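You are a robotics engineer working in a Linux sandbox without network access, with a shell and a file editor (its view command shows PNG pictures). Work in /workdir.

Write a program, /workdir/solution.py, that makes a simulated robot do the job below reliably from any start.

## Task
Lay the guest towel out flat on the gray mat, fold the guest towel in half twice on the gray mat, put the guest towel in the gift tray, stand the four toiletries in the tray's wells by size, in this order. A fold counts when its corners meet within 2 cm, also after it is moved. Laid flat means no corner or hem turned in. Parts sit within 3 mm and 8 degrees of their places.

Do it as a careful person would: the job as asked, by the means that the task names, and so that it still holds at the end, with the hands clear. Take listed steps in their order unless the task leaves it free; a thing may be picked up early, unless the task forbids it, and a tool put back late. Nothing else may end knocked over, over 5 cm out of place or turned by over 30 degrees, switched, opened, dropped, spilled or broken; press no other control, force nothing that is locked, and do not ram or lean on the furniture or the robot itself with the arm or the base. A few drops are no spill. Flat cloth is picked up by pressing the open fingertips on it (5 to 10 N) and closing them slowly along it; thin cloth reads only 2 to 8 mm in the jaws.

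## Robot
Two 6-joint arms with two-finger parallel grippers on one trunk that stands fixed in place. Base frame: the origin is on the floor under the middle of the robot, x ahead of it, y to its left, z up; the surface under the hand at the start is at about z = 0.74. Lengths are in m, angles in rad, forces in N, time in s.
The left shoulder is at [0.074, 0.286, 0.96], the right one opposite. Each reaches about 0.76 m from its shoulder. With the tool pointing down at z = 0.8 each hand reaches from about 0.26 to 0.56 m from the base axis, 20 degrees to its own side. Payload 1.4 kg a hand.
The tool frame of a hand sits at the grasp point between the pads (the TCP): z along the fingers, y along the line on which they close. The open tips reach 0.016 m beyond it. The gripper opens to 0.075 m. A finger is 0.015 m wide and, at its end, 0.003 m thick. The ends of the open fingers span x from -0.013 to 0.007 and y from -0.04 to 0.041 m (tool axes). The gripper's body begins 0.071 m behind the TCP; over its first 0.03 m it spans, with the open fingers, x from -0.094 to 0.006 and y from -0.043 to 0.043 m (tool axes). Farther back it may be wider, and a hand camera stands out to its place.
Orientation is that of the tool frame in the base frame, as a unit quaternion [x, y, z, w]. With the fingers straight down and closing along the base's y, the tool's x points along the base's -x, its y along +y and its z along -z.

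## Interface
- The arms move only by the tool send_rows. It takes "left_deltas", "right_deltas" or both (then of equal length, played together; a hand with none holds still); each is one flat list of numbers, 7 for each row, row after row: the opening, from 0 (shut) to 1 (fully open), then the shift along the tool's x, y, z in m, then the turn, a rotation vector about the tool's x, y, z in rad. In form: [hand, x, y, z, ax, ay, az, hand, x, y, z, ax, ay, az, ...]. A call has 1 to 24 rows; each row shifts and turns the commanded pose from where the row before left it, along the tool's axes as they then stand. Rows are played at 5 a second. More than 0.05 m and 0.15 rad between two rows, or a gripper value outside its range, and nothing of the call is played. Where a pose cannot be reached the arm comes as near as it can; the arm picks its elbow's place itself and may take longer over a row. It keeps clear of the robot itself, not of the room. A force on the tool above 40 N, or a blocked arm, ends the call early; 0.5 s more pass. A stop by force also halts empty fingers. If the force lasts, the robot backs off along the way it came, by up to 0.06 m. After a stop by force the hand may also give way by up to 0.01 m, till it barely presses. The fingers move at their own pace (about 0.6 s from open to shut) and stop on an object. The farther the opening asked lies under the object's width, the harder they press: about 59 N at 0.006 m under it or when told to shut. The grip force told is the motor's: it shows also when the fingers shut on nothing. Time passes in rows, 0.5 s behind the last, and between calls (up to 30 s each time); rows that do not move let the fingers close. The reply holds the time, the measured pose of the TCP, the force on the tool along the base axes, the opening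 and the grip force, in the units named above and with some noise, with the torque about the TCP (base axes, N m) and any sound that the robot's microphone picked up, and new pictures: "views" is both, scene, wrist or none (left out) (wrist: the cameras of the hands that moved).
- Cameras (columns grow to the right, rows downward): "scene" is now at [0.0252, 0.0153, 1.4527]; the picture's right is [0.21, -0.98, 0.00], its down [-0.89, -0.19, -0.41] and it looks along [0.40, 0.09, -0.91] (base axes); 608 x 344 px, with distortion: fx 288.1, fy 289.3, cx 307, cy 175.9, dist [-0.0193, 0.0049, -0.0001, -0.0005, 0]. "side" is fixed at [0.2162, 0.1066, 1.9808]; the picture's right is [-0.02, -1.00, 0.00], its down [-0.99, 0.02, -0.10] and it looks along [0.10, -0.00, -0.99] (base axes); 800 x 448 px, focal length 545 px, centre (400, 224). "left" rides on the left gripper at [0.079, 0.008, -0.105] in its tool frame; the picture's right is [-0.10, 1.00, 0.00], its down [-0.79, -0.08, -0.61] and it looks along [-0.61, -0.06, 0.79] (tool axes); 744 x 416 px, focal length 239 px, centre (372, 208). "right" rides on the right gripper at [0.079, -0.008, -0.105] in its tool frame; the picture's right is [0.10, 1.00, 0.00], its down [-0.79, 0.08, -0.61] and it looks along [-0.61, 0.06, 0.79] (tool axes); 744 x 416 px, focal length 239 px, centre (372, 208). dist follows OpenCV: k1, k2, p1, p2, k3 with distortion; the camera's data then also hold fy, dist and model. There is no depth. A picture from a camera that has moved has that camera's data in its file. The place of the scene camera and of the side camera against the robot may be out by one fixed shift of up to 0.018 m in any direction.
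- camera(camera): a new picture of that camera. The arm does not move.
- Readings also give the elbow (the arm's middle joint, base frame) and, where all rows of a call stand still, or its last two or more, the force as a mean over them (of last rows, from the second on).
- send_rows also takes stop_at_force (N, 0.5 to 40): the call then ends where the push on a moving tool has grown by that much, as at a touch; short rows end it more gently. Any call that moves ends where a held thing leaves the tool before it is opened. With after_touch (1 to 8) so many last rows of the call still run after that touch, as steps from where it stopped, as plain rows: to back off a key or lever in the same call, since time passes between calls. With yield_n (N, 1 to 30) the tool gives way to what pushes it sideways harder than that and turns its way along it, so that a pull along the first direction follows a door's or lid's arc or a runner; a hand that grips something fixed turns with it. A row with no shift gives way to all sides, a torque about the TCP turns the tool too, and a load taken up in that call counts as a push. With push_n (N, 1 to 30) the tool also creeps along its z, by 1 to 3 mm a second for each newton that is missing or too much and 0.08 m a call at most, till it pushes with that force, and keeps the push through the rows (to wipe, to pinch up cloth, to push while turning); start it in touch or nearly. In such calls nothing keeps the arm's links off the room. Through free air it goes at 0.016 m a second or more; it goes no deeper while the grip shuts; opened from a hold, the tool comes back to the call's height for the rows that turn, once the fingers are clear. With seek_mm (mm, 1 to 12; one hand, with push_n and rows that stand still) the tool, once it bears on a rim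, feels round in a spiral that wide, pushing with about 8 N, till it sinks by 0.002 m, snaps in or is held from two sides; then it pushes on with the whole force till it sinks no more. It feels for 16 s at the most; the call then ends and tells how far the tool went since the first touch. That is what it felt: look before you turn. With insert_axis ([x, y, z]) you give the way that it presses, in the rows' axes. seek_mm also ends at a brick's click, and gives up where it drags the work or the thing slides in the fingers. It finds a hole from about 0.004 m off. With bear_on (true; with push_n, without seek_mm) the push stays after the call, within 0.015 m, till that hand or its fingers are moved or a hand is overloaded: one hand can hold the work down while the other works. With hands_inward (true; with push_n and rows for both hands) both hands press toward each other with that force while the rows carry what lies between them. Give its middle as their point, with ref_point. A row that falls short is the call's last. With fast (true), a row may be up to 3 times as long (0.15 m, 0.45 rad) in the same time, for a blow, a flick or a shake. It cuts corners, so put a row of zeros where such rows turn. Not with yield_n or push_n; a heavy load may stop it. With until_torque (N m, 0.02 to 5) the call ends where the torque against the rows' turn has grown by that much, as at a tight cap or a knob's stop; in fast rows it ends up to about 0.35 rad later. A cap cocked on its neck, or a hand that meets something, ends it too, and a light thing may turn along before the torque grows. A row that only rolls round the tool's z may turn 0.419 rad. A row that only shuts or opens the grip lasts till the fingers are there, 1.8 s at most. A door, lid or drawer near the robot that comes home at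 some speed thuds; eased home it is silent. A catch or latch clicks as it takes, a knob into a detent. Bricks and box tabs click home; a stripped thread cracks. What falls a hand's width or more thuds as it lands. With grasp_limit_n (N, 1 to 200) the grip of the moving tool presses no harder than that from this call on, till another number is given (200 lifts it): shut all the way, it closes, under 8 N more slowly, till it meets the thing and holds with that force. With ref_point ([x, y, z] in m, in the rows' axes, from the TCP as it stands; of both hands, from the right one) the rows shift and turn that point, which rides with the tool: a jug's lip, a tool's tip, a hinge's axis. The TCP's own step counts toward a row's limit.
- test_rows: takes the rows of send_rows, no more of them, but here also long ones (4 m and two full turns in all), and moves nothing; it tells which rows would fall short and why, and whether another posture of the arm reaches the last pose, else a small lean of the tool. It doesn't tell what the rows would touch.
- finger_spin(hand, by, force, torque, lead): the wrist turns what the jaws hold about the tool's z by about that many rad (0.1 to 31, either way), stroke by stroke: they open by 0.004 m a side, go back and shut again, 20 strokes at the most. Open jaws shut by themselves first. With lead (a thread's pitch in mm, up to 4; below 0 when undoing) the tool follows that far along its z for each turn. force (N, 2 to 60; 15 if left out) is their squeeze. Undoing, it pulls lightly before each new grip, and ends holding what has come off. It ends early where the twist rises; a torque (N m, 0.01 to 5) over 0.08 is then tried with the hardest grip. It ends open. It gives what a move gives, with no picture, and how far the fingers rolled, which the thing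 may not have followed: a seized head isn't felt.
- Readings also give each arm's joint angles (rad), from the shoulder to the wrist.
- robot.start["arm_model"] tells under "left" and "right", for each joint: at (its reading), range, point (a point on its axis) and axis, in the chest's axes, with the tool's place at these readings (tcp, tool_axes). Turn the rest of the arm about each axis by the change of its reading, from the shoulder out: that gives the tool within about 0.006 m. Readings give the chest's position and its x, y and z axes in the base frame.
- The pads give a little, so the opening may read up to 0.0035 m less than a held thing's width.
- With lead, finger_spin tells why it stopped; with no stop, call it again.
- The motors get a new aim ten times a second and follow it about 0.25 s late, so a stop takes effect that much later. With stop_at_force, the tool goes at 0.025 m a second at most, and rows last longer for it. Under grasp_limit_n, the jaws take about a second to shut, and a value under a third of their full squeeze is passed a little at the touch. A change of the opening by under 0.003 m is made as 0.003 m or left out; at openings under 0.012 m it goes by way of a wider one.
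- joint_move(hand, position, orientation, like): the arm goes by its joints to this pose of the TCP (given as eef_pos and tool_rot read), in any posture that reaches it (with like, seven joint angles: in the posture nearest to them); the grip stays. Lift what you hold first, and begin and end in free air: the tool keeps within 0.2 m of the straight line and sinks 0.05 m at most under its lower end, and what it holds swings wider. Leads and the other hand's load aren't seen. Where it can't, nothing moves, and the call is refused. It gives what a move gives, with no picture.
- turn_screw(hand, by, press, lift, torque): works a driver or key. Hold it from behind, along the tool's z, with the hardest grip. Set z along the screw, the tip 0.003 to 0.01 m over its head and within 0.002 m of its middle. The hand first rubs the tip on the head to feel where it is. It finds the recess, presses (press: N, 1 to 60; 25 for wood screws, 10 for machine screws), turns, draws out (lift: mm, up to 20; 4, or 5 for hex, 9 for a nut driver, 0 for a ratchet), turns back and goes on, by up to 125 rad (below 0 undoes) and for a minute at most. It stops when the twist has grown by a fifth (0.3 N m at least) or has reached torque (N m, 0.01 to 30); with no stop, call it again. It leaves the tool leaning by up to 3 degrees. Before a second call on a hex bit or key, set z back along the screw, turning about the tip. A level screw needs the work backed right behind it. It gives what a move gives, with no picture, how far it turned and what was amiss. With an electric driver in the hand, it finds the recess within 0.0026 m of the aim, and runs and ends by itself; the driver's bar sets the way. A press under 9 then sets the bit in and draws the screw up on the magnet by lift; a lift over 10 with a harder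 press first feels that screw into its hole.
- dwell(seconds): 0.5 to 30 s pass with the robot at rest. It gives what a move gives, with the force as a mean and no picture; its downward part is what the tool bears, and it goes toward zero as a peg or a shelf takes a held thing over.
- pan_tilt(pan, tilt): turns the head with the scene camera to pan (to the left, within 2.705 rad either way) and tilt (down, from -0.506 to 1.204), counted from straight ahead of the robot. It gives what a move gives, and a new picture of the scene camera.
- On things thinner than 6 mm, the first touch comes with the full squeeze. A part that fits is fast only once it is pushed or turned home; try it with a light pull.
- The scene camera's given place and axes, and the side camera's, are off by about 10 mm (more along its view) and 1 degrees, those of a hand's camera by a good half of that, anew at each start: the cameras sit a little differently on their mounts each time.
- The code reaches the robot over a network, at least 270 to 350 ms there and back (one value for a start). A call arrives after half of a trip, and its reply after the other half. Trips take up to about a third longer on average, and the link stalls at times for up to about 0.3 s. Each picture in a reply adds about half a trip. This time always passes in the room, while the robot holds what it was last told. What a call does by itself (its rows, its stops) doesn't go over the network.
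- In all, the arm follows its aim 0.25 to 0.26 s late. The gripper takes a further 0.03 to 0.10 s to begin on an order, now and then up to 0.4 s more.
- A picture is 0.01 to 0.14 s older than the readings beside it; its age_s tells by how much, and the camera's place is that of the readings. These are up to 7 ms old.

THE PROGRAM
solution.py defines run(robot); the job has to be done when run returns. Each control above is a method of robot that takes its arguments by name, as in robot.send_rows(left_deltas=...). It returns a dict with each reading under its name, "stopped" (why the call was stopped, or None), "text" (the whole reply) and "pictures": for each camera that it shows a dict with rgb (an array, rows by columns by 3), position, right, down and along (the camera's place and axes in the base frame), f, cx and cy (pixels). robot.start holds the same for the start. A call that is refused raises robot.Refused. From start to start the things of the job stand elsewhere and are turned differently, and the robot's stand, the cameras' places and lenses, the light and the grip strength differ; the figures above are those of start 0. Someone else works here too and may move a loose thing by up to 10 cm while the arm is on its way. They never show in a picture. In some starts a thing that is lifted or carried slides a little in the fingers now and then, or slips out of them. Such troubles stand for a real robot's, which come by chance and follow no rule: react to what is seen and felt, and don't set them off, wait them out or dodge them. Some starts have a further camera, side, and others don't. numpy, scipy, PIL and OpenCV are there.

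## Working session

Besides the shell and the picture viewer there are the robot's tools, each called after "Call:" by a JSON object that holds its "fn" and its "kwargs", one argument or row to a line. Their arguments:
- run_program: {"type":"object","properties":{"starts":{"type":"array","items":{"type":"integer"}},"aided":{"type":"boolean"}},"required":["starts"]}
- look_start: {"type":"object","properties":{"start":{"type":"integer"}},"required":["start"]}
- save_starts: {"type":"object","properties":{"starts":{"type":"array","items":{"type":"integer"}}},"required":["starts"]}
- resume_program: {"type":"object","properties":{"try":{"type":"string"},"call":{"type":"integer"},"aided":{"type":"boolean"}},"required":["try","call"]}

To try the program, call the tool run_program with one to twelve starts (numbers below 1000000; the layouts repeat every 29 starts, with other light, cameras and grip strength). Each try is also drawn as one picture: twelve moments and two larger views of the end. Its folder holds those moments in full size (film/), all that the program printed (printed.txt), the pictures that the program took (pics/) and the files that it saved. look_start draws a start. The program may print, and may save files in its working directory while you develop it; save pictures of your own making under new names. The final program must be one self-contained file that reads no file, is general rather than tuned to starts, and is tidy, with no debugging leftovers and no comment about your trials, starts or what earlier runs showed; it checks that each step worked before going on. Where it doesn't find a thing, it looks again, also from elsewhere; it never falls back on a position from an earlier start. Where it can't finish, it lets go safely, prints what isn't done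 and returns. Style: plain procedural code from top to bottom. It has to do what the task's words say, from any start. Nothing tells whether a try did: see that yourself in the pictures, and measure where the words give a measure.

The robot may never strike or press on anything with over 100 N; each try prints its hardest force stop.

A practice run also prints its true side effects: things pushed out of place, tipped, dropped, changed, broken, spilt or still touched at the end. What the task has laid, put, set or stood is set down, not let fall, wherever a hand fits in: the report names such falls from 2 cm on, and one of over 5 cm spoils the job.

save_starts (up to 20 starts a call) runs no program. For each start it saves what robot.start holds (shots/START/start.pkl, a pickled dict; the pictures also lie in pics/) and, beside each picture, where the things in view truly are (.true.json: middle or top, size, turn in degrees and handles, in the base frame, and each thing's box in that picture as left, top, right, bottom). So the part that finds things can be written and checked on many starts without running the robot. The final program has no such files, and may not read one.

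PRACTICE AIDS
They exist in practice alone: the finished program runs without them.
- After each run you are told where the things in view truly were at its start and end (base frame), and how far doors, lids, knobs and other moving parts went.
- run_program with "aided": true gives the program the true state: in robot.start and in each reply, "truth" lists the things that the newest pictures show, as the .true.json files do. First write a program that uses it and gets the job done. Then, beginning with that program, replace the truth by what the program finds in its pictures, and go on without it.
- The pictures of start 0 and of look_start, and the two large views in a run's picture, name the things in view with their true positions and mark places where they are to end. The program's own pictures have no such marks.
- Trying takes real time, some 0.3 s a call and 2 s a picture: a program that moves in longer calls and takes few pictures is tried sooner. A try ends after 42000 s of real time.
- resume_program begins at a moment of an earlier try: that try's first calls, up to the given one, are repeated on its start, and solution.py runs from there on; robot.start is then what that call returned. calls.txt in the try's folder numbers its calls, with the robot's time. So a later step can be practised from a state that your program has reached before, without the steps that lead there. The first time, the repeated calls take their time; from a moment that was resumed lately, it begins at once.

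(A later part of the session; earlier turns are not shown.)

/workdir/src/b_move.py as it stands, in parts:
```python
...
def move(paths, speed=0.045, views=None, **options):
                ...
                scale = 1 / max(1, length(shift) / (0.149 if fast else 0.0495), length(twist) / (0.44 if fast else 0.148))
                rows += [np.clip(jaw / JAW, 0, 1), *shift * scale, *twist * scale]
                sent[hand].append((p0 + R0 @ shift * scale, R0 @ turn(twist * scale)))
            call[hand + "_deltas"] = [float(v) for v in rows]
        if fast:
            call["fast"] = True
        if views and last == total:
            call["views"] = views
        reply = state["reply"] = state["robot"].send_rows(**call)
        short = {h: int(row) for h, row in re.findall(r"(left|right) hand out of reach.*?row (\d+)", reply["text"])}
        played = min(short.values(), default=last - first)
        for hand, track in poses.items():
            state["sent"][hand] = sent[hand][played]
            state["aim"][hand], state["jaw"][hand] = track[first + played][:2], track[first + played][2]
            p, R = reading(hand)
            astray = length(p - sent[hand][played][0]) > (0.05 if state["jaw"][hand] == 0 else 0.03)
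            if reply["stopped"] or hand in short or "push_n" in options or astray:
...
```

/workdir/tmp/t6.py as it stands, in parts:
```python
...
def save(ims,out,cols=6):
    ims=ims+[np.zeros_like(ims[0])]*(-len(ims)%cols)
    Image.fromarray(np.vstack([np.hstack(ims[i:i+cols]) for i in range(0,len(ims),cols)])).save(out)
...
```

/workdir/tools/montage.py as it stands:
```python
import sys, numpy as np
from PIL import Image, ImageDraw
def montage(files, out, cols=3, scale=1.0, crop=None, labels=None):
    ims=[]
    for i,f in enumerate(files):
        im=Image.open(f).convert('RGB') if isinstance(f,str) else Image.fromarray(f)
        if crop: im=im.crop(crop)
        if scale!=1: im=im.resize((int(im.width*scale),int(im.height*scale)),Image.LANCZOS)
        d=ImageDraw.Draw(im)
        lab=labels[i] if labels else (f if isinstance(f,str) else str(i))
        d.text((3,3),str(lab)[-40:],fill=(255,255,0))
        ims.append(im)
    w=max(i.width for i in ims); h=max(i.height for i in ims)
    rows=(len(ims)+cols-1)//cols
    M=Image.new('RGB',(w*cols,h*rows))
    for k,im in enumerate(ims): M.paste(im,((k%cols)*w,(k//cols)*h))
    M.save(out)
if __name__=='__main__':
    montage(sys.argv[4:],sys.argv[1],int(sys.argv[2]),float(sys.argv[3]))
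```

```bash
cd /workdir; cat tools/f3.py | head -40; python3 tools/f3.py 019 2>&1 | cut -c1-220 | head -90
```

```text
# every truth between two tags: corners bottom..top (end fold), cm, relative to the bottom corner at the first tag
import sys,re,glob,os,numpy as np
sys.path.insert(0,'/workdir/tools')
from env import trace,things
for run in sys.argv[3:]:
    tr=trace(run); L=open(f'/workdir/runs/{run}/log.txt').read().split('\n'); n=0; marks={}
    for l in L:
        if l.startswith('  #'): n=int(l.split()[0][1:])
        m=re.match(r'\[(\d+)\] (\w+)',l)
        if m: marks[n]=marks.get(n,'')+m.group(2)+' '
    first=[k for k,v in marks.items() if sys.argv[1] in v.split()][0]; last=[k for k,v in marks.items() if sys.argv[2] in v.split() and k>first+3][0]
    print(run); o=None
    for e in tr[first:last+1]:
        t=things(e['reply']).get('guest towel') if e['reply'].get('truth') else None
        if t and 'own_corners' in t and e['files']:
            c=np.array(t['own_corners'])*100
            if o is None:
                y=np.argsort(c[:,1]); R=y[:2][np.argsort(c[y[:2],2])]; Lf=y[2:][np.argsort(c[y[2:],2])]; order=[Lf[0],Lf[1],R[1],R[0]]; o=[*c[Lf[0],:2],74.13]
            r=c[order]-o
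            print('  ',e['n'],marks.get(e['n'],'')[:14].ljust(14),' '.join('(%+.1f %+.1f %.1f)'%(q[1],q[0],q[2]) for q in r),'| 3-top %.1f'%np.linalg.norm(r[2]-r[3]))
```

```bash
cd /workdir; ls runs | grep 019; for n in 111 149 ; do grep -E 'depth1|fold1 TOW|fold2 TOW|moved TOW' runs/019_start$n/log.txt | cut -c1-260; done; grep -l "hover2" runs/019_start*/log.txt; cat tools/f1.py | head -30
```

```text
019_start111
019_start118
019_start149
019_start191
019_start209
019_start241
019_start275
019_start309
019_start341
019_start369
019_start41
019_start86
[0] {'wide': 0.045, 'depth1': 0.05, 'glide': 0.012, 'from2': 0.05, 'from3': 0.05, 'depth2': 0.052, 'high2': 0.06, 'cant': 0.6, 'short2': 0.0, 'carry': ('nip', 'crease')}
[236] fold1 TOWEL [[0.407, 0.24, 0.743], [0.427, 0.259, 0.757], [0.397, 0.632, 0.757], [0.406, 0.617, 0.747]] open 0.53 top 0.763 edges [0.031 0.374 0.02  0.377] diag [0.392 0.359]
[274] fold2 TOWEL [[0.383, 0.655, 0.758], [0.398, 0.677, 0.751], [0.412, 0.657, 0.751], [0.421, 0.642, 0.743]] open 0.28 top 0.776 edges [0.028 0.024 0.019 0.043] diag [0.03  0.043]
[314] moved TOWEL [[0.354, 0.132, 0.784], [0.343, 0.136, 0.758], [0.36, 0.152, 0.759], [0.376, 0.159, 0.758]] open 0.24 top 0.799 edges [0.029 0.023 0.017 0.043] diag [0.033 0.04 ]
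[0] {'wide': 0.045, 'depth1': 0.05, 'glide': 0.0, 'from2': 0.045, 'from3': 0.05, 'depth2': 0.052, 'high2': 0.06, 'cant': 0.6, 'short2': 0.0, 'carry': ('nip', 'clamp')}
[202] fold1 TOWEL [[0.405, 0.558, 0.746], [0.402, 0.553, 0.763], [0.423, 0.187, 0.76], [0.422, 0.183, 0.743]] open 0.51 top 0.763 edges [0.018 0.367 0.017 0.375] diag [0.372 0.371]
[240] fold2 TOWEL [[0.393, 0.455, 0.748], [0.393, 0.431, 0.771], [0.414, 0.41, 0.743], [0.385, 0.444, 0.744]] open 0.28 top 0.781 edges [0.033 0.041 0.045 0.014] diag [0.05  0.031]
[287] moved TOWEL [[0.439, 0.058, 0.758], [0.442, 0.073, 0.793], [0.455, 0.051, 0.762], [0.436, 0.028, 0.758]] open 0.23 top 0.809 edges [0.038 0.04  0.03  0.03 ] diag [0.018 0.057]
runs/019_start111/log.txt
runs/019_start191/log.txt
runs/019_start275/log.txt
runs/019_start369/log.txt
# fold-1 table: lower/upper corner positions (cm, relative to the lower corner at the 2nd hover) at each tag
import sys,re,glob,os,numpy as np
np.set_printoptions(precision=1,suppress=True,linewidth=200)
for d in sorted(glob.glob(f'/workdir/runs/{sys.argv[1]}_start*'),key=lambda s:int(s.split('start')[-1])):
    L=open(d+'/log.txt').read().split('FLAT')
    if len(L)<2 or 'fold1' not in L[1]: continue
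    tags=[];far={};turn=[]
    for l in L[1].split('\n'):
        m=re.match(r'\[(\d+)\] ([\w ]+?) TOWEL (\[\[.*\]\]) open',l)
        if m: tags.append((m.group(2),np.array(eval(m.group(3)))*100))
        if re.match(r'\[\d+\] set',l): turn.append(re.findall(r'\[([^\]]*)\]',l)[1:])
        if m and m.group(2)=='fold1': break
    hov=[c for t,c in tags if t=='hover'][-1]; low=np.argsort(hov[:,2])[:2]; up=np.argsort(hov[:,2])[2:]
    for k,name in enumerate(('R','L')):
        lo=low[np.argsort(hov[low,1])[k]]; u=up[np.argsort(hov[up,1])[k]]; o=hov[lo,:2]
        s=' '.join('%s(%+.1f,%+.1f)'%(t[:4],*(c[lo,:2]-o)) for t,c in tags)
        print(d.split('start')[-1],name,o,s,'| top',' '.join('(%+.1f,%+.1f)'%(*(c[u,:2]-o),) for t,c in tags[-3:]),'gap',(tags[-1][1][u]-tags[-1][1][lo]),np.array(turn[k][2].split(),float).round(2).tolist())
```

```bash
cd /workdir; awk '/FLAT/,0' runs/019_start191/log.txt | cut -c1-230 | sed 's/send_rows //; s/real=[0-9]* //' | grep -vE "\] (landing|drift|down)" | grep -E "png|TOWEL" | sed -E "s/\{.*\} //" | cut -c1-200 | head -70
```

```text
  #54 t=118.3 r [0.2885, 0.1226, 0.824] F[-0.3, -0.1, 2.7] w0.0745 g0.1   ['068_right.png']
  #59 t=128.8 r [0.2982, 0.1291, 0.7663] F[-0.9, 7.2, 7.6] w0.007 g7.3   ['074_right.png']
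  #60 t=131.2 l [0.3006, 0.4531, 0.8111] F[-0.8, 0.3, 2.3] w0.0749 g0.0   ['076_left.png']
  #66 t=143.0 l [0.3288, 0.4484, 0.7613] F[1.2, 2.7, 4.9] w0.0066 g12.3   ['083_left.png']
  #67 t=146.8 l [0.3627, 0.4495, 0.8249] F[-5.8, -3.9, 0.4] w0.0066 g13.0 r [0.3339, 0.125, 0.8358] F[-5.2, -5.9, 1.2] w0.007 g6.9   ['084_left.png', '0
[147] hover TOWEL [[0.456, 0.468, 0.745], [0.36, 0.457, 0.815], [0.34, 0.091, 0.827], [0.434, 0.094, 0.743]] open 0.53 top 0.834 edges [0.119 0.367 0.126 0.375] diag [0.403 0.377]
  #68 t=148.7 l [0.3918, 0.468, 0.8055] F[-7.2, -7.4, 1.1] w0.0066 g12.7 r [0.3608, 0.1358, 0.8175] F[-5.6, -4.2, 1.0] w0.007 g6.5   ['086_left.png', '086
[149] hover TOWEL [[0.459, 0.469, 0.745], [0.389, 0.474, 0.796], [0.364, 0.103, 0.807], [0.434, 0.094, 0.743]] open 0.5 top 0.814 edges [0.087 0.372 0.095 0.376] diag [0.383 0.386]
  #73 t=155.4 l [0.4078, 0.4747, 0.7773] F[5.7, 0.8, -3.5] w0.0066 g13.0 r [0.3797, 0.1358, 0.7858] F[7.6, 12.2, -3.2] w0.007 g5.9   ['091_left.png', '091
[155] over TOWEL [[0.463, 0.47, 0.745], [0.408, 0.477, 0.761], [0.385, 0.102, 0.771], [0.439, 0.098, 0.743]] open 0.49 top 0.777 edges [0.058 0.376 0.061 0.373] diag [0.377 0.381]
  #74 t=157.3 l [0.4092, 0.4748, 0.7668] F[-5.0, -7.4, 2.8] w0.0066 g12.7 r [0.3801, 0.1354, 0.7758] F[5.2, 11.3, 2.1] w0.007 g5.9   ['093_left.png', '093
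[157] pinned TOWEL [[0.463, 0.47, 0.745], [0.41, 0.477, 0.752], [0.385, 0.102, 0.762], [0.439, 0.099, 0.743]] open 0.49 top 0.768 edges [0.054 0.376 0.057 0.372] diag [0.377 0.379]
  #75 t=160.6 l [0.4338, 0.4808, 0.7695] F[-7.3, -3.7, 4.2] w0.055 g0.6 r [0.4038, 0.1288, 0.7791] F[-0.8, 1.3, 1.6] w0.055 g0.1   ['094_left.png', '094
[161] opened TOWEL [[0.464, 0.479, 0.743], [0.46, 0.487, 0.748], [0.432, 0.133, 0.797], [0.439, 0.104, 0.743]] open 0.51 top 0.797 edges [0.01  0.358 0.062 0.376] diag [0.352 0.384]
  #76 t=162.7 l [0.4391, 0.4835, 0.835] F[-0.1, 0.0, -3.4] w0.055 g0.1 r [0.4037, 0.1281, 0.8433] F[0.4, 1.2, -2.6] w0.055 g0.0   ['095_left.png', '095_ri
  #78 t=None camera   ['098_scene.png']
[166] fold1 TOWEL [[0.464, 0.479, 0.743], [0.461, 0.487, 0.748], [0.465, 0.12, 0.744], [0.439, 0.104, 0.743]] open 0.52 top 0.76 edges [0.01  0.367 0.031 0.376] diag [0.359 0.384]
  #79 t=169.9 l [0.4104, 0.1264, 0.8142] F[0.3, 0.0, 2.8] w0.0749 g0.0   ['099_left.png']
  #85 t=181.8 l [0.4072, 0.1484, 0.7569] F[-6.9, 2.9, 9.5] w0.0074 g38.5   ['106_left.png']
  #88 t=186.4 l [0.4113, 0.3039, 0.8085] F[3.6, 0.1, -3.3] w0.0066 g33.6   ['109_left.png', '109_scene.png']
[186] arc TOWEL [[0.465, 0.469, 0.743], [0.462, 0.478, 0.748], [0.463, 0.303, 0.822], [0.435, 0.303, 0.795]] open 0.32 top 0.842 edges [0.011 0.19  0.039 0.177] diag [0.184 0.183]
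  #90 t=190.1 l [0.4134, 0.4456, 0.8027] F[-7.4, -3.1, 1.1] w0.0066 g33.5   ['111_left.png', '111_scene.png']
[190] hover2 TOWEL [[0.465, 0.47, 0.743], [0.462, 0.479, 0.748], [0.467, 0.442, 0.818], [0.44, 0.432, 0.791]] open 0.24 top 0.825 edges [0.011 0.079 0.039 0.066] diag [0.08  0.067]
  #93 t=194.3 l [0.4139, 0.4497, 0.7812] F[-2.8, -0.5, -1.5] w0.0066 g33.0   ['114_left.png']
[194] over TOWEL [[0.472, 0.475, 0.743], [0.469, 0.484, 0.747], [0.466, 0.44, 0.796], [0.437, 0.441, 0.766]] open 0.24 top 0.806 edges [0.01  0.066 0.042 0.054] diag [0.064 0.057]
  #94 t=195.9 l [0.4138, 0.4528, 0.7715] F[-4.9, -1.1, 7.8] w0.0066 g33.4   ['115_left.png']
[196] pinned TOWEL [[0.472, 0.475, 0.743], [0.469, 0.484, 0.747], [0.467, 0.442, 0.787], [0.438, 0.443, 0.758]] open 0.24 top 0.8 edges [0.01  0.058 0.041 0.049] diag [0.055 0.053]
  #95 t=199.0 l [0.4145, 0.4788, 0.7745] F[-7.4, -4.3, 4.2] w0.0667 g1.0   ['116_left.png']
[199] opened TOWEL [[0.474, 0.469, 0.743], [0.472, 0.478, 0.747], [0.466, 0.486, 0.756], [0.443, 0.461, 0.778]] open 0.26 top 0.787 edges [0.01  0.013 0.04  0.047] diag [0.023 0.046]
  #96 t=200.8 l [0.4175, 0.4811, 0.8403] F[2.0, -0.4, -2.9] w0.0667 g0.2   ['117_left.png']
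  #98 t=None camera   ['120_scene.png']
[204] fold2 TOWEL [[0.474, 0.469, 0.743], [0.473, 0.478, 0.747], [0.469, 0.486, 0.757], [0.444, 0.474, 0.776]] open 0.26 top 0.785 edges [0.01  0.013 0.034 0.045] diag [0.023 0.041]
  #99 t=207.9 l [0.3857, 0.3173, 0.8203] F[0.4, -0.2, 2.6] w0.0749 g0.0   ['121_left.png']
  #105 t=220.6 l [0.3948, 0.3523, 0.7586] F[0.4, -0.1, 6.8] w0.0109 g52.5   ['128_left.png']
  #106 t=223.9 l [0.418, 0.4844, 0.9736] F[-8.5, -3.4, -2.7] w0.0101 g48.7   ['129_left.png', '129_scene.png']
[224] lifted4 TOWEL [[0.482, 0.477, 0.806], [0.472, 0.483, 0.814], [0.475, 0.498, 0.814], [0.466, 0.506, 0.838]] open 0.08 top 0.997 edges [0.014 0.015 0.027 0.046] diag [0.024 0.034]
  #112 t=234.5 l [0.3932, 0.3572, 0.781] F[-2.0, -0.9, -0.6] w0.0101 g48.9   ['135_left.png']
[234] over TOWEL [[0.463, 0.478, 0.744], [0.45, 0.487, 0.749], [0.447, 0.497, 0.757], [0.436, 0.479, 0.768]] open 0.22 top 0.803 edges [0.017 0.013 0.024 0.036] diag [0.028 0.025]
  #113 t=236.2 l [0.3924, 0.3516, 0.7727] F[3.2, 0.1, 7.4] w0.0101 g49.2   ['136_left.png']
[236] pinned TOWEL [[0.463, 0.476, 0.744], [0.449, 0.485, 0.749], [0.447, 0.495, 0.757], [0.436, 0.476, 0.768]] open 0.22 top 0.796 edges [0.017 0.013 0.025 0.036] diag [0.028 0.025]
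  #114 t=239.2 l [0.3884, 0.3255, 0.7721] F[-1.3, 2.2, 1.9] w0.0741 g0.7   ['138_left.png']
[239] opened TOWEL [[0.461, 0.486, 0.744], [0.448, 0.495, 0.749], [0.445, 0.505, 0.757], [0.435, 0.486, 0.768]] open 0.26 top 0.788 edges [0.017 0.013 0.024 0.035] diag [0.028 0.025]
  #115 t=241.1 l [0.393, 0.3231, 0.8387] F[0.3, 0.9, -3.2] w0.0741 g0.0   ['139_left.png']
  #117 t=None camera   ['141_scene.png']
[244] moved TOWEL [[0.461, 0.487, 0.744], [0.448, 0.496, 0.749], [0.445, 0.506, 0.757], [0.435, 0.487, 0.768]] open 0.26 top 0.787 edges [0.017 0.013 0.024 0.035] diag [0.028 0.025]
  #118 t=248.1 l [0.396, 0.4967, 0.8176] F[-0.4, 0.4, 2.4] w0.0741 g0.1   ['142_left.png']
  #124 t=260.5 l [0.3915, 0.4636, 0.7597] F[2.9, 5.8, 5.6] w0.0097 g52.6   ['149_left.png']
  #125 t=263.8 l [0.4113, 0.3342, 0.962] F[0.7, 0.6, -4.2] w0.009 g49.1   ['150_left.png', '150_scene.png']
[264] lifted4 TOWEL [[0.455, 0.361, 0.944], [0.449, 0.349, 0.952], [0.454, 0.341, 0.959], [0.447, 0.331, 0.982]] open 0.09 top 0.985 edges [0.016 0.012 0.026 0.049] diag [0.025 0.035]
  #132 t=277.6 l [0.5514, -0.0365, 0.8084] F[0.4, -1.0, 2.5] w0.0086 g46.4   ['157_left.png']
[278] over TOWEL [[0.584, -0.081, 0.787], [0.57, -0.068, 0.803], [0.555, -0.078, 0.811], [0.539, -0.057, 0.823]] open 0.22 top 0.823 edges [0.025 0.02  0.029 0.062] diag [0.038 0.038]
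  #133 t=279.5 l [0.5626, -0.0391, 0.8] F[3.5, -3.3, 2.5] w0.0086 g46.3   ['158_left.png']
[280] pinned TOWEL [[0.592, -0.085, 0.775], [0.581, -0.07, 0.793], [0.567, -0.08, 0.802], [0.551, -0.059, 0.816]] open 0.23 top 0.816 edges [0.026 0.019 0.03  0.064] diag [0.037 0.039]
[282] opened TOWEL [[0.604, -0.085, 0.769], [0.621, -0.079, 0.784], [0.618, -0.079, 0.795], [0.595, -0.07, 0.799]] open 0.25 top 0.806 edges [0.023 0.011 0.025 0.035] diag [0.03  0.031]
  #137 t=None camera   ['163_scene.png']
[288] moved TOWEL [[0.604, -0.085, 0.769], [0.621, -0.079, 0.784], [0.618, -0.079, 0.794], [0.594, -0.068, 0.798]] open 0.25 top 0.805 edges [0.023 0.01  0.027 0.035] diag [0.029 0.032]
```

```bash
cd /workdir; P=runs/019_start191/pics; python3 tools/montage.py tmp/m.png 3 0.7 $P/074_right.png $P/086_left.png $P/091_left.png $P/094_left.png $P/095_left.png $P/099_left.png $P/106_left.png $P/111_left.png $P/114_left.png $P/116_left.png $P/117_left.png $P/142_left.png
```

```text
(no output)
```

View /workdir/tmp/m.png

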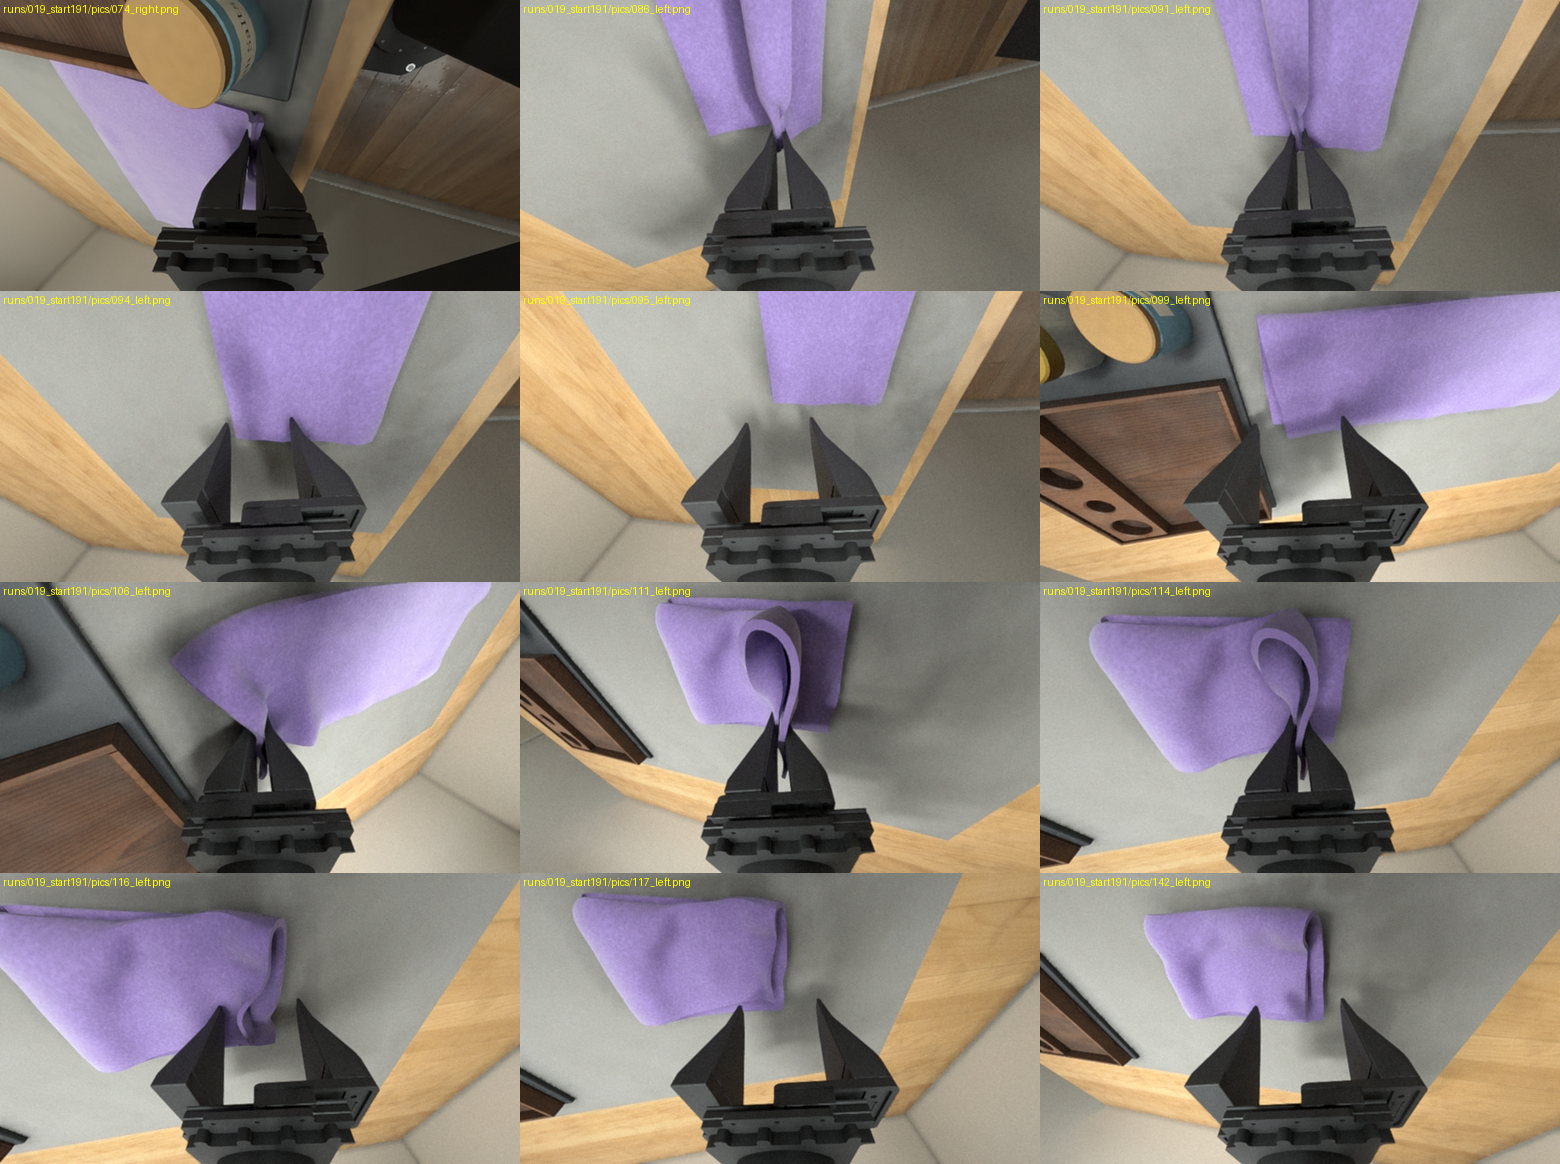

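```bash
cd /workdir; python3 tools/f1.py 018 | cut -c1-250; echo; python3 tools/f1.py 019 | cut -c1-250; for r in runs/018_start* runs/019_start*; do echo -n "$(basename $r) $(grep -m1 -oE "'depth1': [0-9.]+|'glide': [0-9.]+" $r/log.txt | tr '\n' ' ')"; awk '/FLAT/,0' $r/log.txt | grep '\] closed' | sed -E 's/.*\] closed (l|r)[a-z]* \[[^]]*\] ([0-9.]+).*/\1\2/' | tr '\n' ' '; echo; done
```

```text
22 R [41.6  9.8] hove(+0.1,-0.1) hove(+0.0,+0.0) over(+0.4,+0.1) pinn(+0.6,+0.2) open(+0.6,+0.8) fold(+0.6,+0.8) | top (-2.0,+1.3) (+0.5,+2.9) (+1.7,+2.2) gap [1.1 1.4 1.5] [-4.69, 0.2, 0.0]
22 L [42.8 47.3] hove(-0.4,-0.3) hove(+0.0,+0.0) over(+2.3,+0.3) pinn(+2.4,+0.3) open(+2.7,+1.0) fold(+2.7,+1.0) | top (-1.4,+0.3) (+0.7,+0.6) (+3.3,+1.2) gap [0.6 0.2 1.2] [-4.69, 0.0, 0.0]
71 R [42.9 13.6] hove(+0.3,-0.4) hove(+0.0,+0.0) over(+0.6,+0.3) pinn(+0.8,+0.6) open(+0.5,+1.3) fold(+0.5,+1.3) | top (-2.3,+1.3) (+1.4,+2.5) (+1.4,+2.5) gap [0.9 1.2 0.7] [-4.68, 0.25, 0.2]
71 L [41.6 51.1] hove(-0.6,-0.6) hove(+0.0,+0.0) over(+1.3,-0.5) pinn(+1.1,-0.4) open(+0.9,+0.5) fold(+0.8,+0.6) | top (-2.2,+0.1) (-1.1,+1.5) (+0.3,+1.1) gap [-0.5  0.5  1.1] [-4.68, 0.0, 0.0]
121 R [40.4 17.4] hove(+0.2,-0.3) hove(+0.0,+0.0) over(+0.1,+0.3) pinn(+0.2,+0.4) open(+0.0,+0.8) fold(+0.0,+0.8) | top (-1.7,+1.9) (+0.9,+1.9) (+1.0,+2.0) gap [1.  1.2 1. ] [1.56, 0.5, 0.0]
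121 L [41.  54.8] hove(-0.3,-0.6) hove(+0.0,+0.0) over(+2.6,+0.3) pinn(+2.7,+0.5) open(+3.0,+1.0) fold(+3.0,+1.0) | top (-2.0,+0.2) (-0.1,+0.4) (+2.7,+1.4) gap [-0.3  0.4  1.4] [1.56, 0.0, 0.0]
173 R [41.5 23.9] hove(-0.1,-0.1) hove(+0.0,+0.0) over(+1.0,+0.2) pinn(+1.1,+0.3) open(+1.3,+0.8) fold(+1.3,+0.8) | top (-2.1,+2.5) (+0.7,+4.5) (+4.5,+4.0) gap [3.2 3.2 0.4] [-4.65, 0.65, 0.2]
173 L [40.3 61.5] hove(-0.1,-0.2) hove(+0.0,+0.0) over(+0.7,-0.1) pinn(+0.7,-0.1) open(+0.3,+0.7) fold(+0.2,+0.7) | top (-1.5,+0.2) (-0.7,+2.2) (-0.7,+2.1) gap [-0.9  1.4  1.1] [-4.65, 0.0, 0.0]
176 R [40.2 14.1] hove(+0.0,+0.0) hove(+0.0,+0.0) over(+0.4,+0.2) pinn(+0.4,+0.4) open(+0.3,+0.6) fold(+0.3,+0.6) | top (-2.0,+1.5) (+1.1,+1.9) (+2.5,+1.8) gap [2.2 1.2 0.7] [-4.71, 0.35, 0.0]
176 L [40.2 51.6] hove(+0.0,-0.1) hove(+0.0,+0.0) over(+0.7,+0.1) pinn(+0.7,+0.1) open(+0.5,+0.9) fold(+0.4,+0.8) | top (-1.9,+0.1) (+0.4,+1.0) (+0.8,+1.0) gap [0.4 0.2 1.7] [-4.71, 0.0, 0.0]
294 R [43.9 19.1] hove(+0.2,-0.4) hove(+0.0,+0.0) over(+1.3,+0.3) pinn(+1.5,+0.4) open(+1.4,+0.6) fold(+1.4,+0.6) | top (-2.0,+0.7) (+0.3,+1.0) (+0.3,+1.0) gap [-1.1  0.4  1.3] [-4.66, 0.5, 0.2]
294 L [41.5 56.4] hove(-0.6,-0.6) hove(+0.0,+0.0) over(+2.6,+0.3) pinn(+2.9,+0.4) open(+3.1,+0.7) fold(+3.2,+0.7) | top (-2.1,-0.5) (-0.1,-0.2) (+2.3,+0.7) gap [-0.9  0.   1.3] [-4.66, 0.0, 0.0]
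339 R [44.  11.7] hove(+0.0,-0.1) hove(+0.0,+0.0) over(+0.1,+0.3) pinn(+0.2,+0.5) open(+0.1,+0.7) fold(+0.1,+0.7) | top (-2.4,+1.5) (+1.0,+2.4) (+2.5,+2.2) gap [2.4 1.5 1.2] [1.55, 0.2, 0.2]
339 L [45.1 49.1] hove(-0.4,-0.2) hove(+0.0,+0.0) over(+2.2,+0.2) pinn(+2.2,+0.1) open(+1.6,+0.6) fold(+1.7,+0.7) | top (-1.8,+0.3) (-0.4,+1.3) (+0.4,+1.3) gap [-1.3  0.6  1.8] [1.55, 0.0, 0.0]

86 R [41.1 20.9] hove(+0.0,+0.0) hove(+0.0,+0.0) over(+2.2,+0.8) pinn(+2.6,+0.8) open(+2.3,+1.5) fold(+2.3,+2.0) | top (-4.5,+0.3) (-4.3,+0.9) (+1.1,+1.9) gap [-1.2 -0.1  1.1] [-4.7, 0.55, 0.0]
86 L [40.5 58.4] hove(+0.0,+0.0) hove(+0.0,+0.0) over(+1.4,+0.5) pinn(+1.4,+0.5) open(+0.7,+1.3) fold(+1.0,+1.8) | top (-4.5,+0.4) (-4.2,+0.0) (+1.0,+0.8) gap [ 0.  -1.   0.6] [-4.7, 0.0, 0.0]
111 R [40.3 23. ] hove(+0.1,-0.1) hove(+0.0,+0.0) over(+0.5,+0.4) pinn(+0.8,+0.8) open(+0.4,+1.0) fold(+0.4,+1.0) | top (-4.9,+1.4) (+2.4,+2.9) (+2.4,+2.9) gap [2.  1.9 1.4] [1.56, 0.65, 0.0]
111 L [39.9 60.7] hove(-0.3,-0.2) hove(+0.0,+0.0) over(+0.8,+0.1) pinn(+0.9,+0.1) open(+0.5,+1.0) fold(+0.7,+1.0) | top (-4.5,+1.0) (-0.6,+2.4) (-0.2,+2.5) gap [-0.9  1.5  1. ] [1.56, 0.0, 0.0]
118 R [42.1 14.8] hove(+0.0,+0.0) hove(+0.0,+0.0) over(+0.3,+0.0) pinn(+0.3,+0.0) open(+0.4,+0.2) fold(+0.4,+0.2) | top (-4.3,-0.4) (+0.7,+0.3) (+0.7,+0.3) gap [0.3 0.1 0.7] [-4.68, 0.35, 0.0]
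118 L [39.2 52.3] hove(+0.0,+0.0) hove(+0.0,+0.0) over(+0.0,-0.1) pinn(+0.0,-0.1) open(-0.4,+0.2) fold(-0.3,+0.3) | top (-4.5,-1.5) (-0.6,-0.3) (-0.4,-0.3) gap [-0.1 -0.6  1.5] [-4.68, 0.0, 0.0]
149 R [42.1 18. ] hove(+0.0,+0.0) hove(+0.0,+0.0) over(+0.0,+0.2) pinn(+0.0,+0.2) open(+0.1,+0.3) fold(+0.1,+0.3) | top (-4.4,+1.1) (+0.2,+0.7) (+0.2,+0.7) gap [0.1 0.4 1.7] [-4.68, 0.45, 0.0]
149 L [40.7 55.6] hove(+0.0,+0.0) hove(+0.0,+0.0) over(+0.1,-0.1) pinn(+0.0,-0.1) open(-0.3,+0.2) fold(-0.2,+0.2) | top (-4.8,-1.0) (-0.7,-0.4) (-0.5,-0.3) gap [-0.3 -0.5  1.7] [-4.68, 0.0, 0.0]
191 R [43.4  9.4] hove(+0.0,+0.0) hove(+0.0,+0.0) over(+0.5,+0.4) pinn(+0.5,+0.5) open(+0.5,+1.0) fold(+0.5,+1.0) | top (-4.9,+0.8) (-0.2,+3.9) (+3.1,+2.6) gap [2.6 1.6 0.1] [1.54, 0.2, 0.0]
191 L [45.9 46.9] hove(-0.3,-0.1) hove(+0.0,+0.0) over(+0.4,+0.1) pinn(+0.4,+0.1) open(+0.5,+1.0) fold(+0.5,+1.0) | top (-4.9,+0.8) (+0.1,+1.8) (+0.2,+1.8) gap [-0.3  0.8  0.5] [1.54, 0.0, 0.0]
209 R [43.2 11. ] hove(+0.0,+0.0) hove(+0.0,+0.0) over(+1.6,+1.2) pinn(+1.7,+1.3) open(+0.9,+1.2) fold(+0.9,+1.2) | top (-4.3,+0.4) (-0.2,+0.0) (-0.2,+0.0) gap [-1.1 -1.2  1.6] [1.57, 0.25, 0.0]
209 L [42.8 48.5] hove(+0.0,+0.0) hove(+0.0,+0.0) over(+2.6,-0.3) pinn(+2.8,-0.4) open(+3.2,+0.1) fold(+3.2,+0.1) | top (-4.4,-0.6) (+0.9,-2.0) (+3.7,-0.2) gap [ 0.5 -0.3  1.2] [1.57, 0.0, 0.0]
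275 R [40.6 17.4] hove(+0.4,-0.5) hove(+0.0,+0.0) over(+1.4,+1.2) pinn(+1.4,+1.3) open(+0.6,+1.6) fold(+0.6,+1.6) | top (-4.6,+0.6) (-0.3,+1.3) (-0.3,+1.3) gap [-0.9 -0.3  1.4] [1.57, 0.4, 0.0]
275 L [40.6 54.8] hove(-0.8,-0.6) hove(+0.0,+0.0) over(+2.2,+0.1) pinn(+2.3,+0.1) open(+1.9,+0.9) fold(+1.9,+0.9) | top (-4.5,+0.4) (-2.0,-0.8) (-0.6,+1.4) gap [-2.5  0.5  1.5] [1.57, 0.0, 0.0]
309 R [44.7 13.7] hove(+0.0,+0.0) hove(+0.0,+0.0) over(+0.2,+0.3) pinn(+0.8,+0.8) open(+0.6,+1.4) fold(+0.5,+1.5) | top (-4.5,-0.3) (+1.6,+1.9) (+1.5,+1.9) gap [1.  0.4 0.6] [-4.67, 0.35, 0.0]
309 L [43.2 51.2] hove(+0.0,+0.0) hove(+0.0,+0.0) over(+2.7,-1.0) pinn(+2.9,-0.9) open(+2.5,+0.3) fold(+2.9,+0.5) | top (-4.6,-1.1) (-1.5,+0.0) (-0.5,+0.4) gap [-3.4 -0.1  3.2] [-4.67, 0.0, 0.0]
341 R [41.7 10.2] hove(+0.0,+0.0) hove(+0.0,+0.0) over(-0.3,-0.1) pinn(-0.5,-0.1) open(-0.5,+0.2) fold(-0.6,+0.2) | top (-4.6,+0.0) (+0.2,+0.1) (+0.0,+0.1) gap [ 0.6 -0.1  2.1] [-4.7, 0.15, 0.0]
341 L [40.  47.4] hove(+0.0,+0.0) hove(+0.0,+0.0) over(+3.1,-0.4) pinn(+3.2,-0.5) open(+3.6,-0.3) fold(+3.6,-0.3) | top (-4.6,-0.7) (+1.1,-2.1) (+3.3,-0.4) gap [-0.3 -0.1  1.2] [-4.7, 0.0, 0.0]
369 R [43.3 21.3] hove(+0.0,+0.0) hove(+0.0,+0.0) over(+0.3,+0.2) pinn(+0.6,+0.8) open(+1.3,+0.6) fold(+1.2,+0.6) | top (-4.9,+0.4) (-4.7,+1.2) (-5.1,+1.2) gap [-6.3  0.6  1.3] [-4.69, 0.65, 0.0]
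369 L [43.6 58.6] hove(+0.0,+0.0) hove(+0.0,+0.0) over(+2.3,-0.1) pinn(+2.4,-0.3) open(+2.2,+0.3) fold(+2.3,+0.3) | top (-4.3,+0.3) (-4.8,+0.9) (-6.2,+1.1) gap [-8.5  0.8  1.6] [-4.69, 0.0, 0.0]
018_start108 'glide': 0.012 
018_start121 'glide': 0.012 r0.0047 l0.0052 
018_start173 'glide': 0.012 r0.0052 l0.0044 l0.007 l0.0081 
018_start176 'glide': 0.012 r0.0045 l0.0053 l0.0065 
018_start22 'glide': 0.012 r0.0049 l0.0068 l0.0053 l0.0087 
018_start220 'glide': 0.012 
018_start240 'glide': 0.012 
018_start273 'glide': 0.012 
018_start294 'glide': 0.012 r0.0052 l0.0066 
018_start339 'glide': 0.012 r0.005 l0.0047 l0.0068 l0.0072 
018_start53 'glide': 0.012 
018_start71 'glide': 0.012 r0.003 l0.0038 l0.0078 
019_start111 'depth1': 0.05 'glide': 0.012 r0.0083 l0.0061 l0.0069 l0.0168 
019_start118 'depth1': 0.043 'glide': 0.0 r0.0054 l0.0048 l0.0086 l0.0115 
019_start149 'depth1': 0.05 'glide': 0.0 r0.0045 l0.008 l0.0083 l0.0406 
019_start191 'depth1': 0.043 'glide': 0.012 r0.007 l0.0066 l0.0074 l0.0109 l0.0097 
019_start209 'depth1': 0.05 'glide': 0.0 r0.0074 l0.01 l0.0077 l0.0154 
019_start241 'depth1': 0.043 'glide': 0.0 
019_start275 'depth1': 0.05 'glide': 0.012 r0.0065 l0.004 l0.009 l0.0151 l0.0104 
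019_start309 'depth1': 0.043 'glide': 0.0 r0.0042 l0.0068 l0.008 l0.0095 
019_start341 'depth1': 0.05 'glide': 0.0 r0.0076 l0.0062 l0.0094 l0.0403 
019_start369 'depth1': 0.043 'glide': 0.012 r0.0048 l0.0082 l0.0122 
019_start41 'depth1': 0.05 'glide': 0.0 
019_start86 'depth1': 0.043 'glide': 0.0 r0.0036 l0.004 l0.0089 l0.0089 l0.0139 
```

```bash
cd /workdir; awk '/FLAT/,0' runs/019_start341/log.txt | sed 's/send_rows //; s/real=[0-9]* //' | sed -E "s/\{.*\} //" | sed -n '1,46p' | cut -c1-235
```

```text
[180] FLAT
  #84 t=184.2 r [0.2694, 0.112, 0.8131] F[0.1, -0.3, 2.0] w0.075 g0.0   ['105_right.png']
[184] drift right [-0.003  0.001] [1.5872 0.1    0.    ] [0.2997 0.1062]
  #85 t=185.9 r [0.2647, 0.1141, 0.765] F[0.6, -0.4, 3.8] w0.0621 g0.1   []
  #86 t=187.0 r [0.2612, 0.1241, 0.7684] F[-4.0, -8.8, 1.4] w0.0621 g0.1   []
  #87 t=188.1 r [0.263, 0.1208, 0.7715] F[-1.9, -3.6, 1.5] w0.0621 g0.0   []
  #88 t=190.7 r [0.2624, 0.1182, 0.7629] F[-2.0, -4.7, 11.4] w0.0621 g0.0   []
[191] down right [ 0.0002 -0.0011  0.0006] [ 1.5909 -0.0499  0.0912] [-2.0, -4.7, 11.4]
  #89 t=194.2 r [0.2803, 0.1163, 0.7623] F[-1.3, 3.6, 15.7] w0.0138 g5.5   []
  #90 t=196.0 r [0.2809, 0.1161, 0.7625] F[-3.6, 4.9, 13.7] w0.0076 g22.5   ['112_right.png']
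[196] closed right [-0.0055 -0.0035 -0.0003] 0.0076 [-3.6, 4.9, 13.7]
  #91 t=198.5 l [0.2675, 0.4439, 0.8156] F[-0.3, -0.1, 3.1] w0.075 g0.0   ['113_left.png']
[198] drift left [ 0.001 -0.   ] [1.5872 0.     0.    ] [0.2944 0.4327]
  #92 t=200.2 l [0.2691, 0.444, 0.7671] F[-1.8, -0.4, 3.3] w0.0621 g0.0   []
  #93 t=201.3 l [0.27, 0.4496, 0.7675] F[0.9, -0.4, -1.9] w0.0621 g0.0   []
  #94 t=202.5 l [0.2697, 0.4497, 0.7692] F[0.8, 1.1, -4.2] w0.0621 g0.0   []
  #95 t=205.2 l [0.2689, 0.4478, 0.7599] F[-2.1, -0.7, 16.2] w0.0621 g0.0   []
[205] down left [ 0.0007  0.0003 -0.0003] [ 1.5964 -0.0556 -0.0042] [-2.1, -0.7, 16.2]
  #96 t=208.7 l [0.2822, 0.445, 0.7614] F[-5.0, 3.0, 22.0] w0.0136 g0.9   []
  #97 t=210.4 l [0.2883, 0.444, 0.7622] F[-2.1, 1.0, 12.3] w0.0062 g15.2   ['120_left.png']
[210] closed left [-0.0025 -0.0043 -0.0007] 0.0062 [-2.1, 1.0, 12.3]
  #98 t=214.2 l [0.3276, 0.4464, 0.8247] F[-5.2, -3.8, 0.4] w0.0039 g50.4 r [0.3173, 0.1171, 0.8296] F[-8.3, -11.4, 0.4] w0.0074 g20.9   ['121_left.png', '121_right.png']
[214] hover TOWEL [[0.4, 0.474, 0.744], [0.327, 0.45, 0.822], [0.322, 0.097, 0.81], [0.417, 0.102, 0.743]] open 0.54 top 0.837 edges [0.109 0.353 0.116 0.372] diag [0.391 0.368]
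[214] far right [0.407  0.0891] [0.409  0.0969] [0.417 0.102]
[214] landing 0.020000000000000004
[214] far left [0.405  0.4545] [0.3926 0.4684] [0.4   0.474]
[214] landing 0.0
  #99 t=216.1 l [0.3401, 0.4617, 0.8042] F[-5.4, -4.5, 1.5] w0.0039 g49.9 r [0.3417, 0.1198, 0.8052] F[2.4, 5.0, -0.6] w0.0074 g20.2   ['123_left.png', '123_right.png']
[216] hover TOWEL [[0.4, 0.474, 0.744], [0.34, 0.464, 0.801], [0.345, 0.101, 0.783], [0.417, 0.102, 0.743]] open 0.52 top 0.816 edges [0.083 0.363 0.082 0.372] diag [0.379 0.375]
[216] far right [0.409  0.0969] [0.4124 0.0957] [0.417 0.102]
[216] landing 0.07000000000000002
[216] far left [0.3926 0.4684] [0.3925 0.4694] [0.4   0.474]
[216] landing 0.0
  #100 t=217.8 l [0.3507, 0.4636, 0.7803] F[-6.1, -2.8, 2.2] w0.0039 g50.1 r [0.3657, 0.1207, 0.7845] F[-7.6, -9.4, 0.7] w0.0074 g19.3   []
  #101 t=219.6 l [0.34, 0.4609, 0.7732] F[3.5, 2.4, -2.6] w0.0039 g50.0 r [0.359, 0.1195, 0.7713] F[6.3, 9.6, -1.2] w0.0074 g20.7   []
  #102 t=220.7 l [0.3544, 0.4678, 0.778] F[1.2, 0.5, -3.6] w0.0039 g49.7 r [0.3692, 0.1289, 0.7852] F[1.1, 0.2, 0.2] w0.0074 g20.6   []
  #103 t=221.8 l [0.3544, 0.4673, 0.7805] F[4.8, 2.5, -3.4] w0.0039 g50.3 r [0.3609, 0.1216, 0.7804] F[7.3, 11.4, -1.6] w0.0074 g21.0   []
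  #104 t=222.9 l [0.3544, 0.4673, 0.7806] F[3.9, 1.8, -3.5] w0.0039 g49.6 r [0.362, 0.1213, 0.7809] F[0.2, 0.7, -2.2] w0.0074 g20.6   ['128_left.png', '128_right.png']
[223] over TOWEL [[0.431, 0.47, 0.744], [0.355, 0.467, 0.771], [0.369, 0.102, 0.758], [0.414, 0.101, 0.743]] open 0.5 top 0.786 edges [0.081 0.365 0.047 0.369] diag [0.373 0.372]
[223] set right [-0.0008 -0.0014 -0.0019] [0.3622 0.1119] [-4.696  0.15   0.   ]
[223] set left [0.0045 0.0019 0.0013] [0.3428 0.4516] [-4.696  0.     0.   ]
  #105 t=224.8 l [0.3542, 0.4655, 0.7696] F[-5.4, -3.8, 5.4] w0.0039 g49.4 r [0.3638, 0.1216, 0.7726] F[-0.1, 0.5, 2.4] w0.0074 g20.9   ['129_left.png', '129_right.png']
[225] pinned TOWEL [[0.432, 0.469, 0.744], [0.354, 0.467, 0.761], [0.371, 0.102, 0.751], [0.412, 0.101, 0.743]] open 0.49 top 0.778 edges [0.08  0.366 0.042 0.369] diag [0.372 0.371]
  #106 t=228.1 l [0.3837, 0.4692, 0.7728] F[-5.6, -2.7, 3.3] w0.0621 g0.1 r [0.3917, 0.1209, 0.7753] F[-9.3, -10.6, 1.2] w0.0621 g0.0   ['130_left.png', '130_right.png']
[228] opened TOWEL [[0.436, 0.471, 0.744], [0.411, 0.453, 0.786], [0.419, 0.103, 0.764], [0.412, 0.104, 0.743]] open 0.5 top 0.786 edges [0.052 0.351 0.022 0.368] diag [0.369 0.352]
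  #107 t=230.4 l [0.3862, 0.4705, 0.8388] F[0.5, 0.5, -3.6] w0.0621 g0.1 r [0.3952, 0.1185, 0.8394] F[-0.1, 0.8, -3.2] w0.0621 g0.1   ['132_left.png', '132_right.png']
```

```bash
cd /workdir; P=runs/019_start341/pics; python3 - <<'EOF'
from PIL import Image
P='/workdir/runs/019_start341/pics/'
fs=['113_left','120_left','121_left','123_left','128_left','129_left','130_left','132_left']
W=Image.new('RGB',(1600,800))
for k,f in enumerate(fs):
    im=Image.open(P+f+'.png').crop((252,40,492,280)).resize((400,400),Image.LANCZOS); W.paste(im,(k%4*400,k//4*400))
W.save('/workdir/tmp/m.png')
EOF
```

```text
(no output)
```

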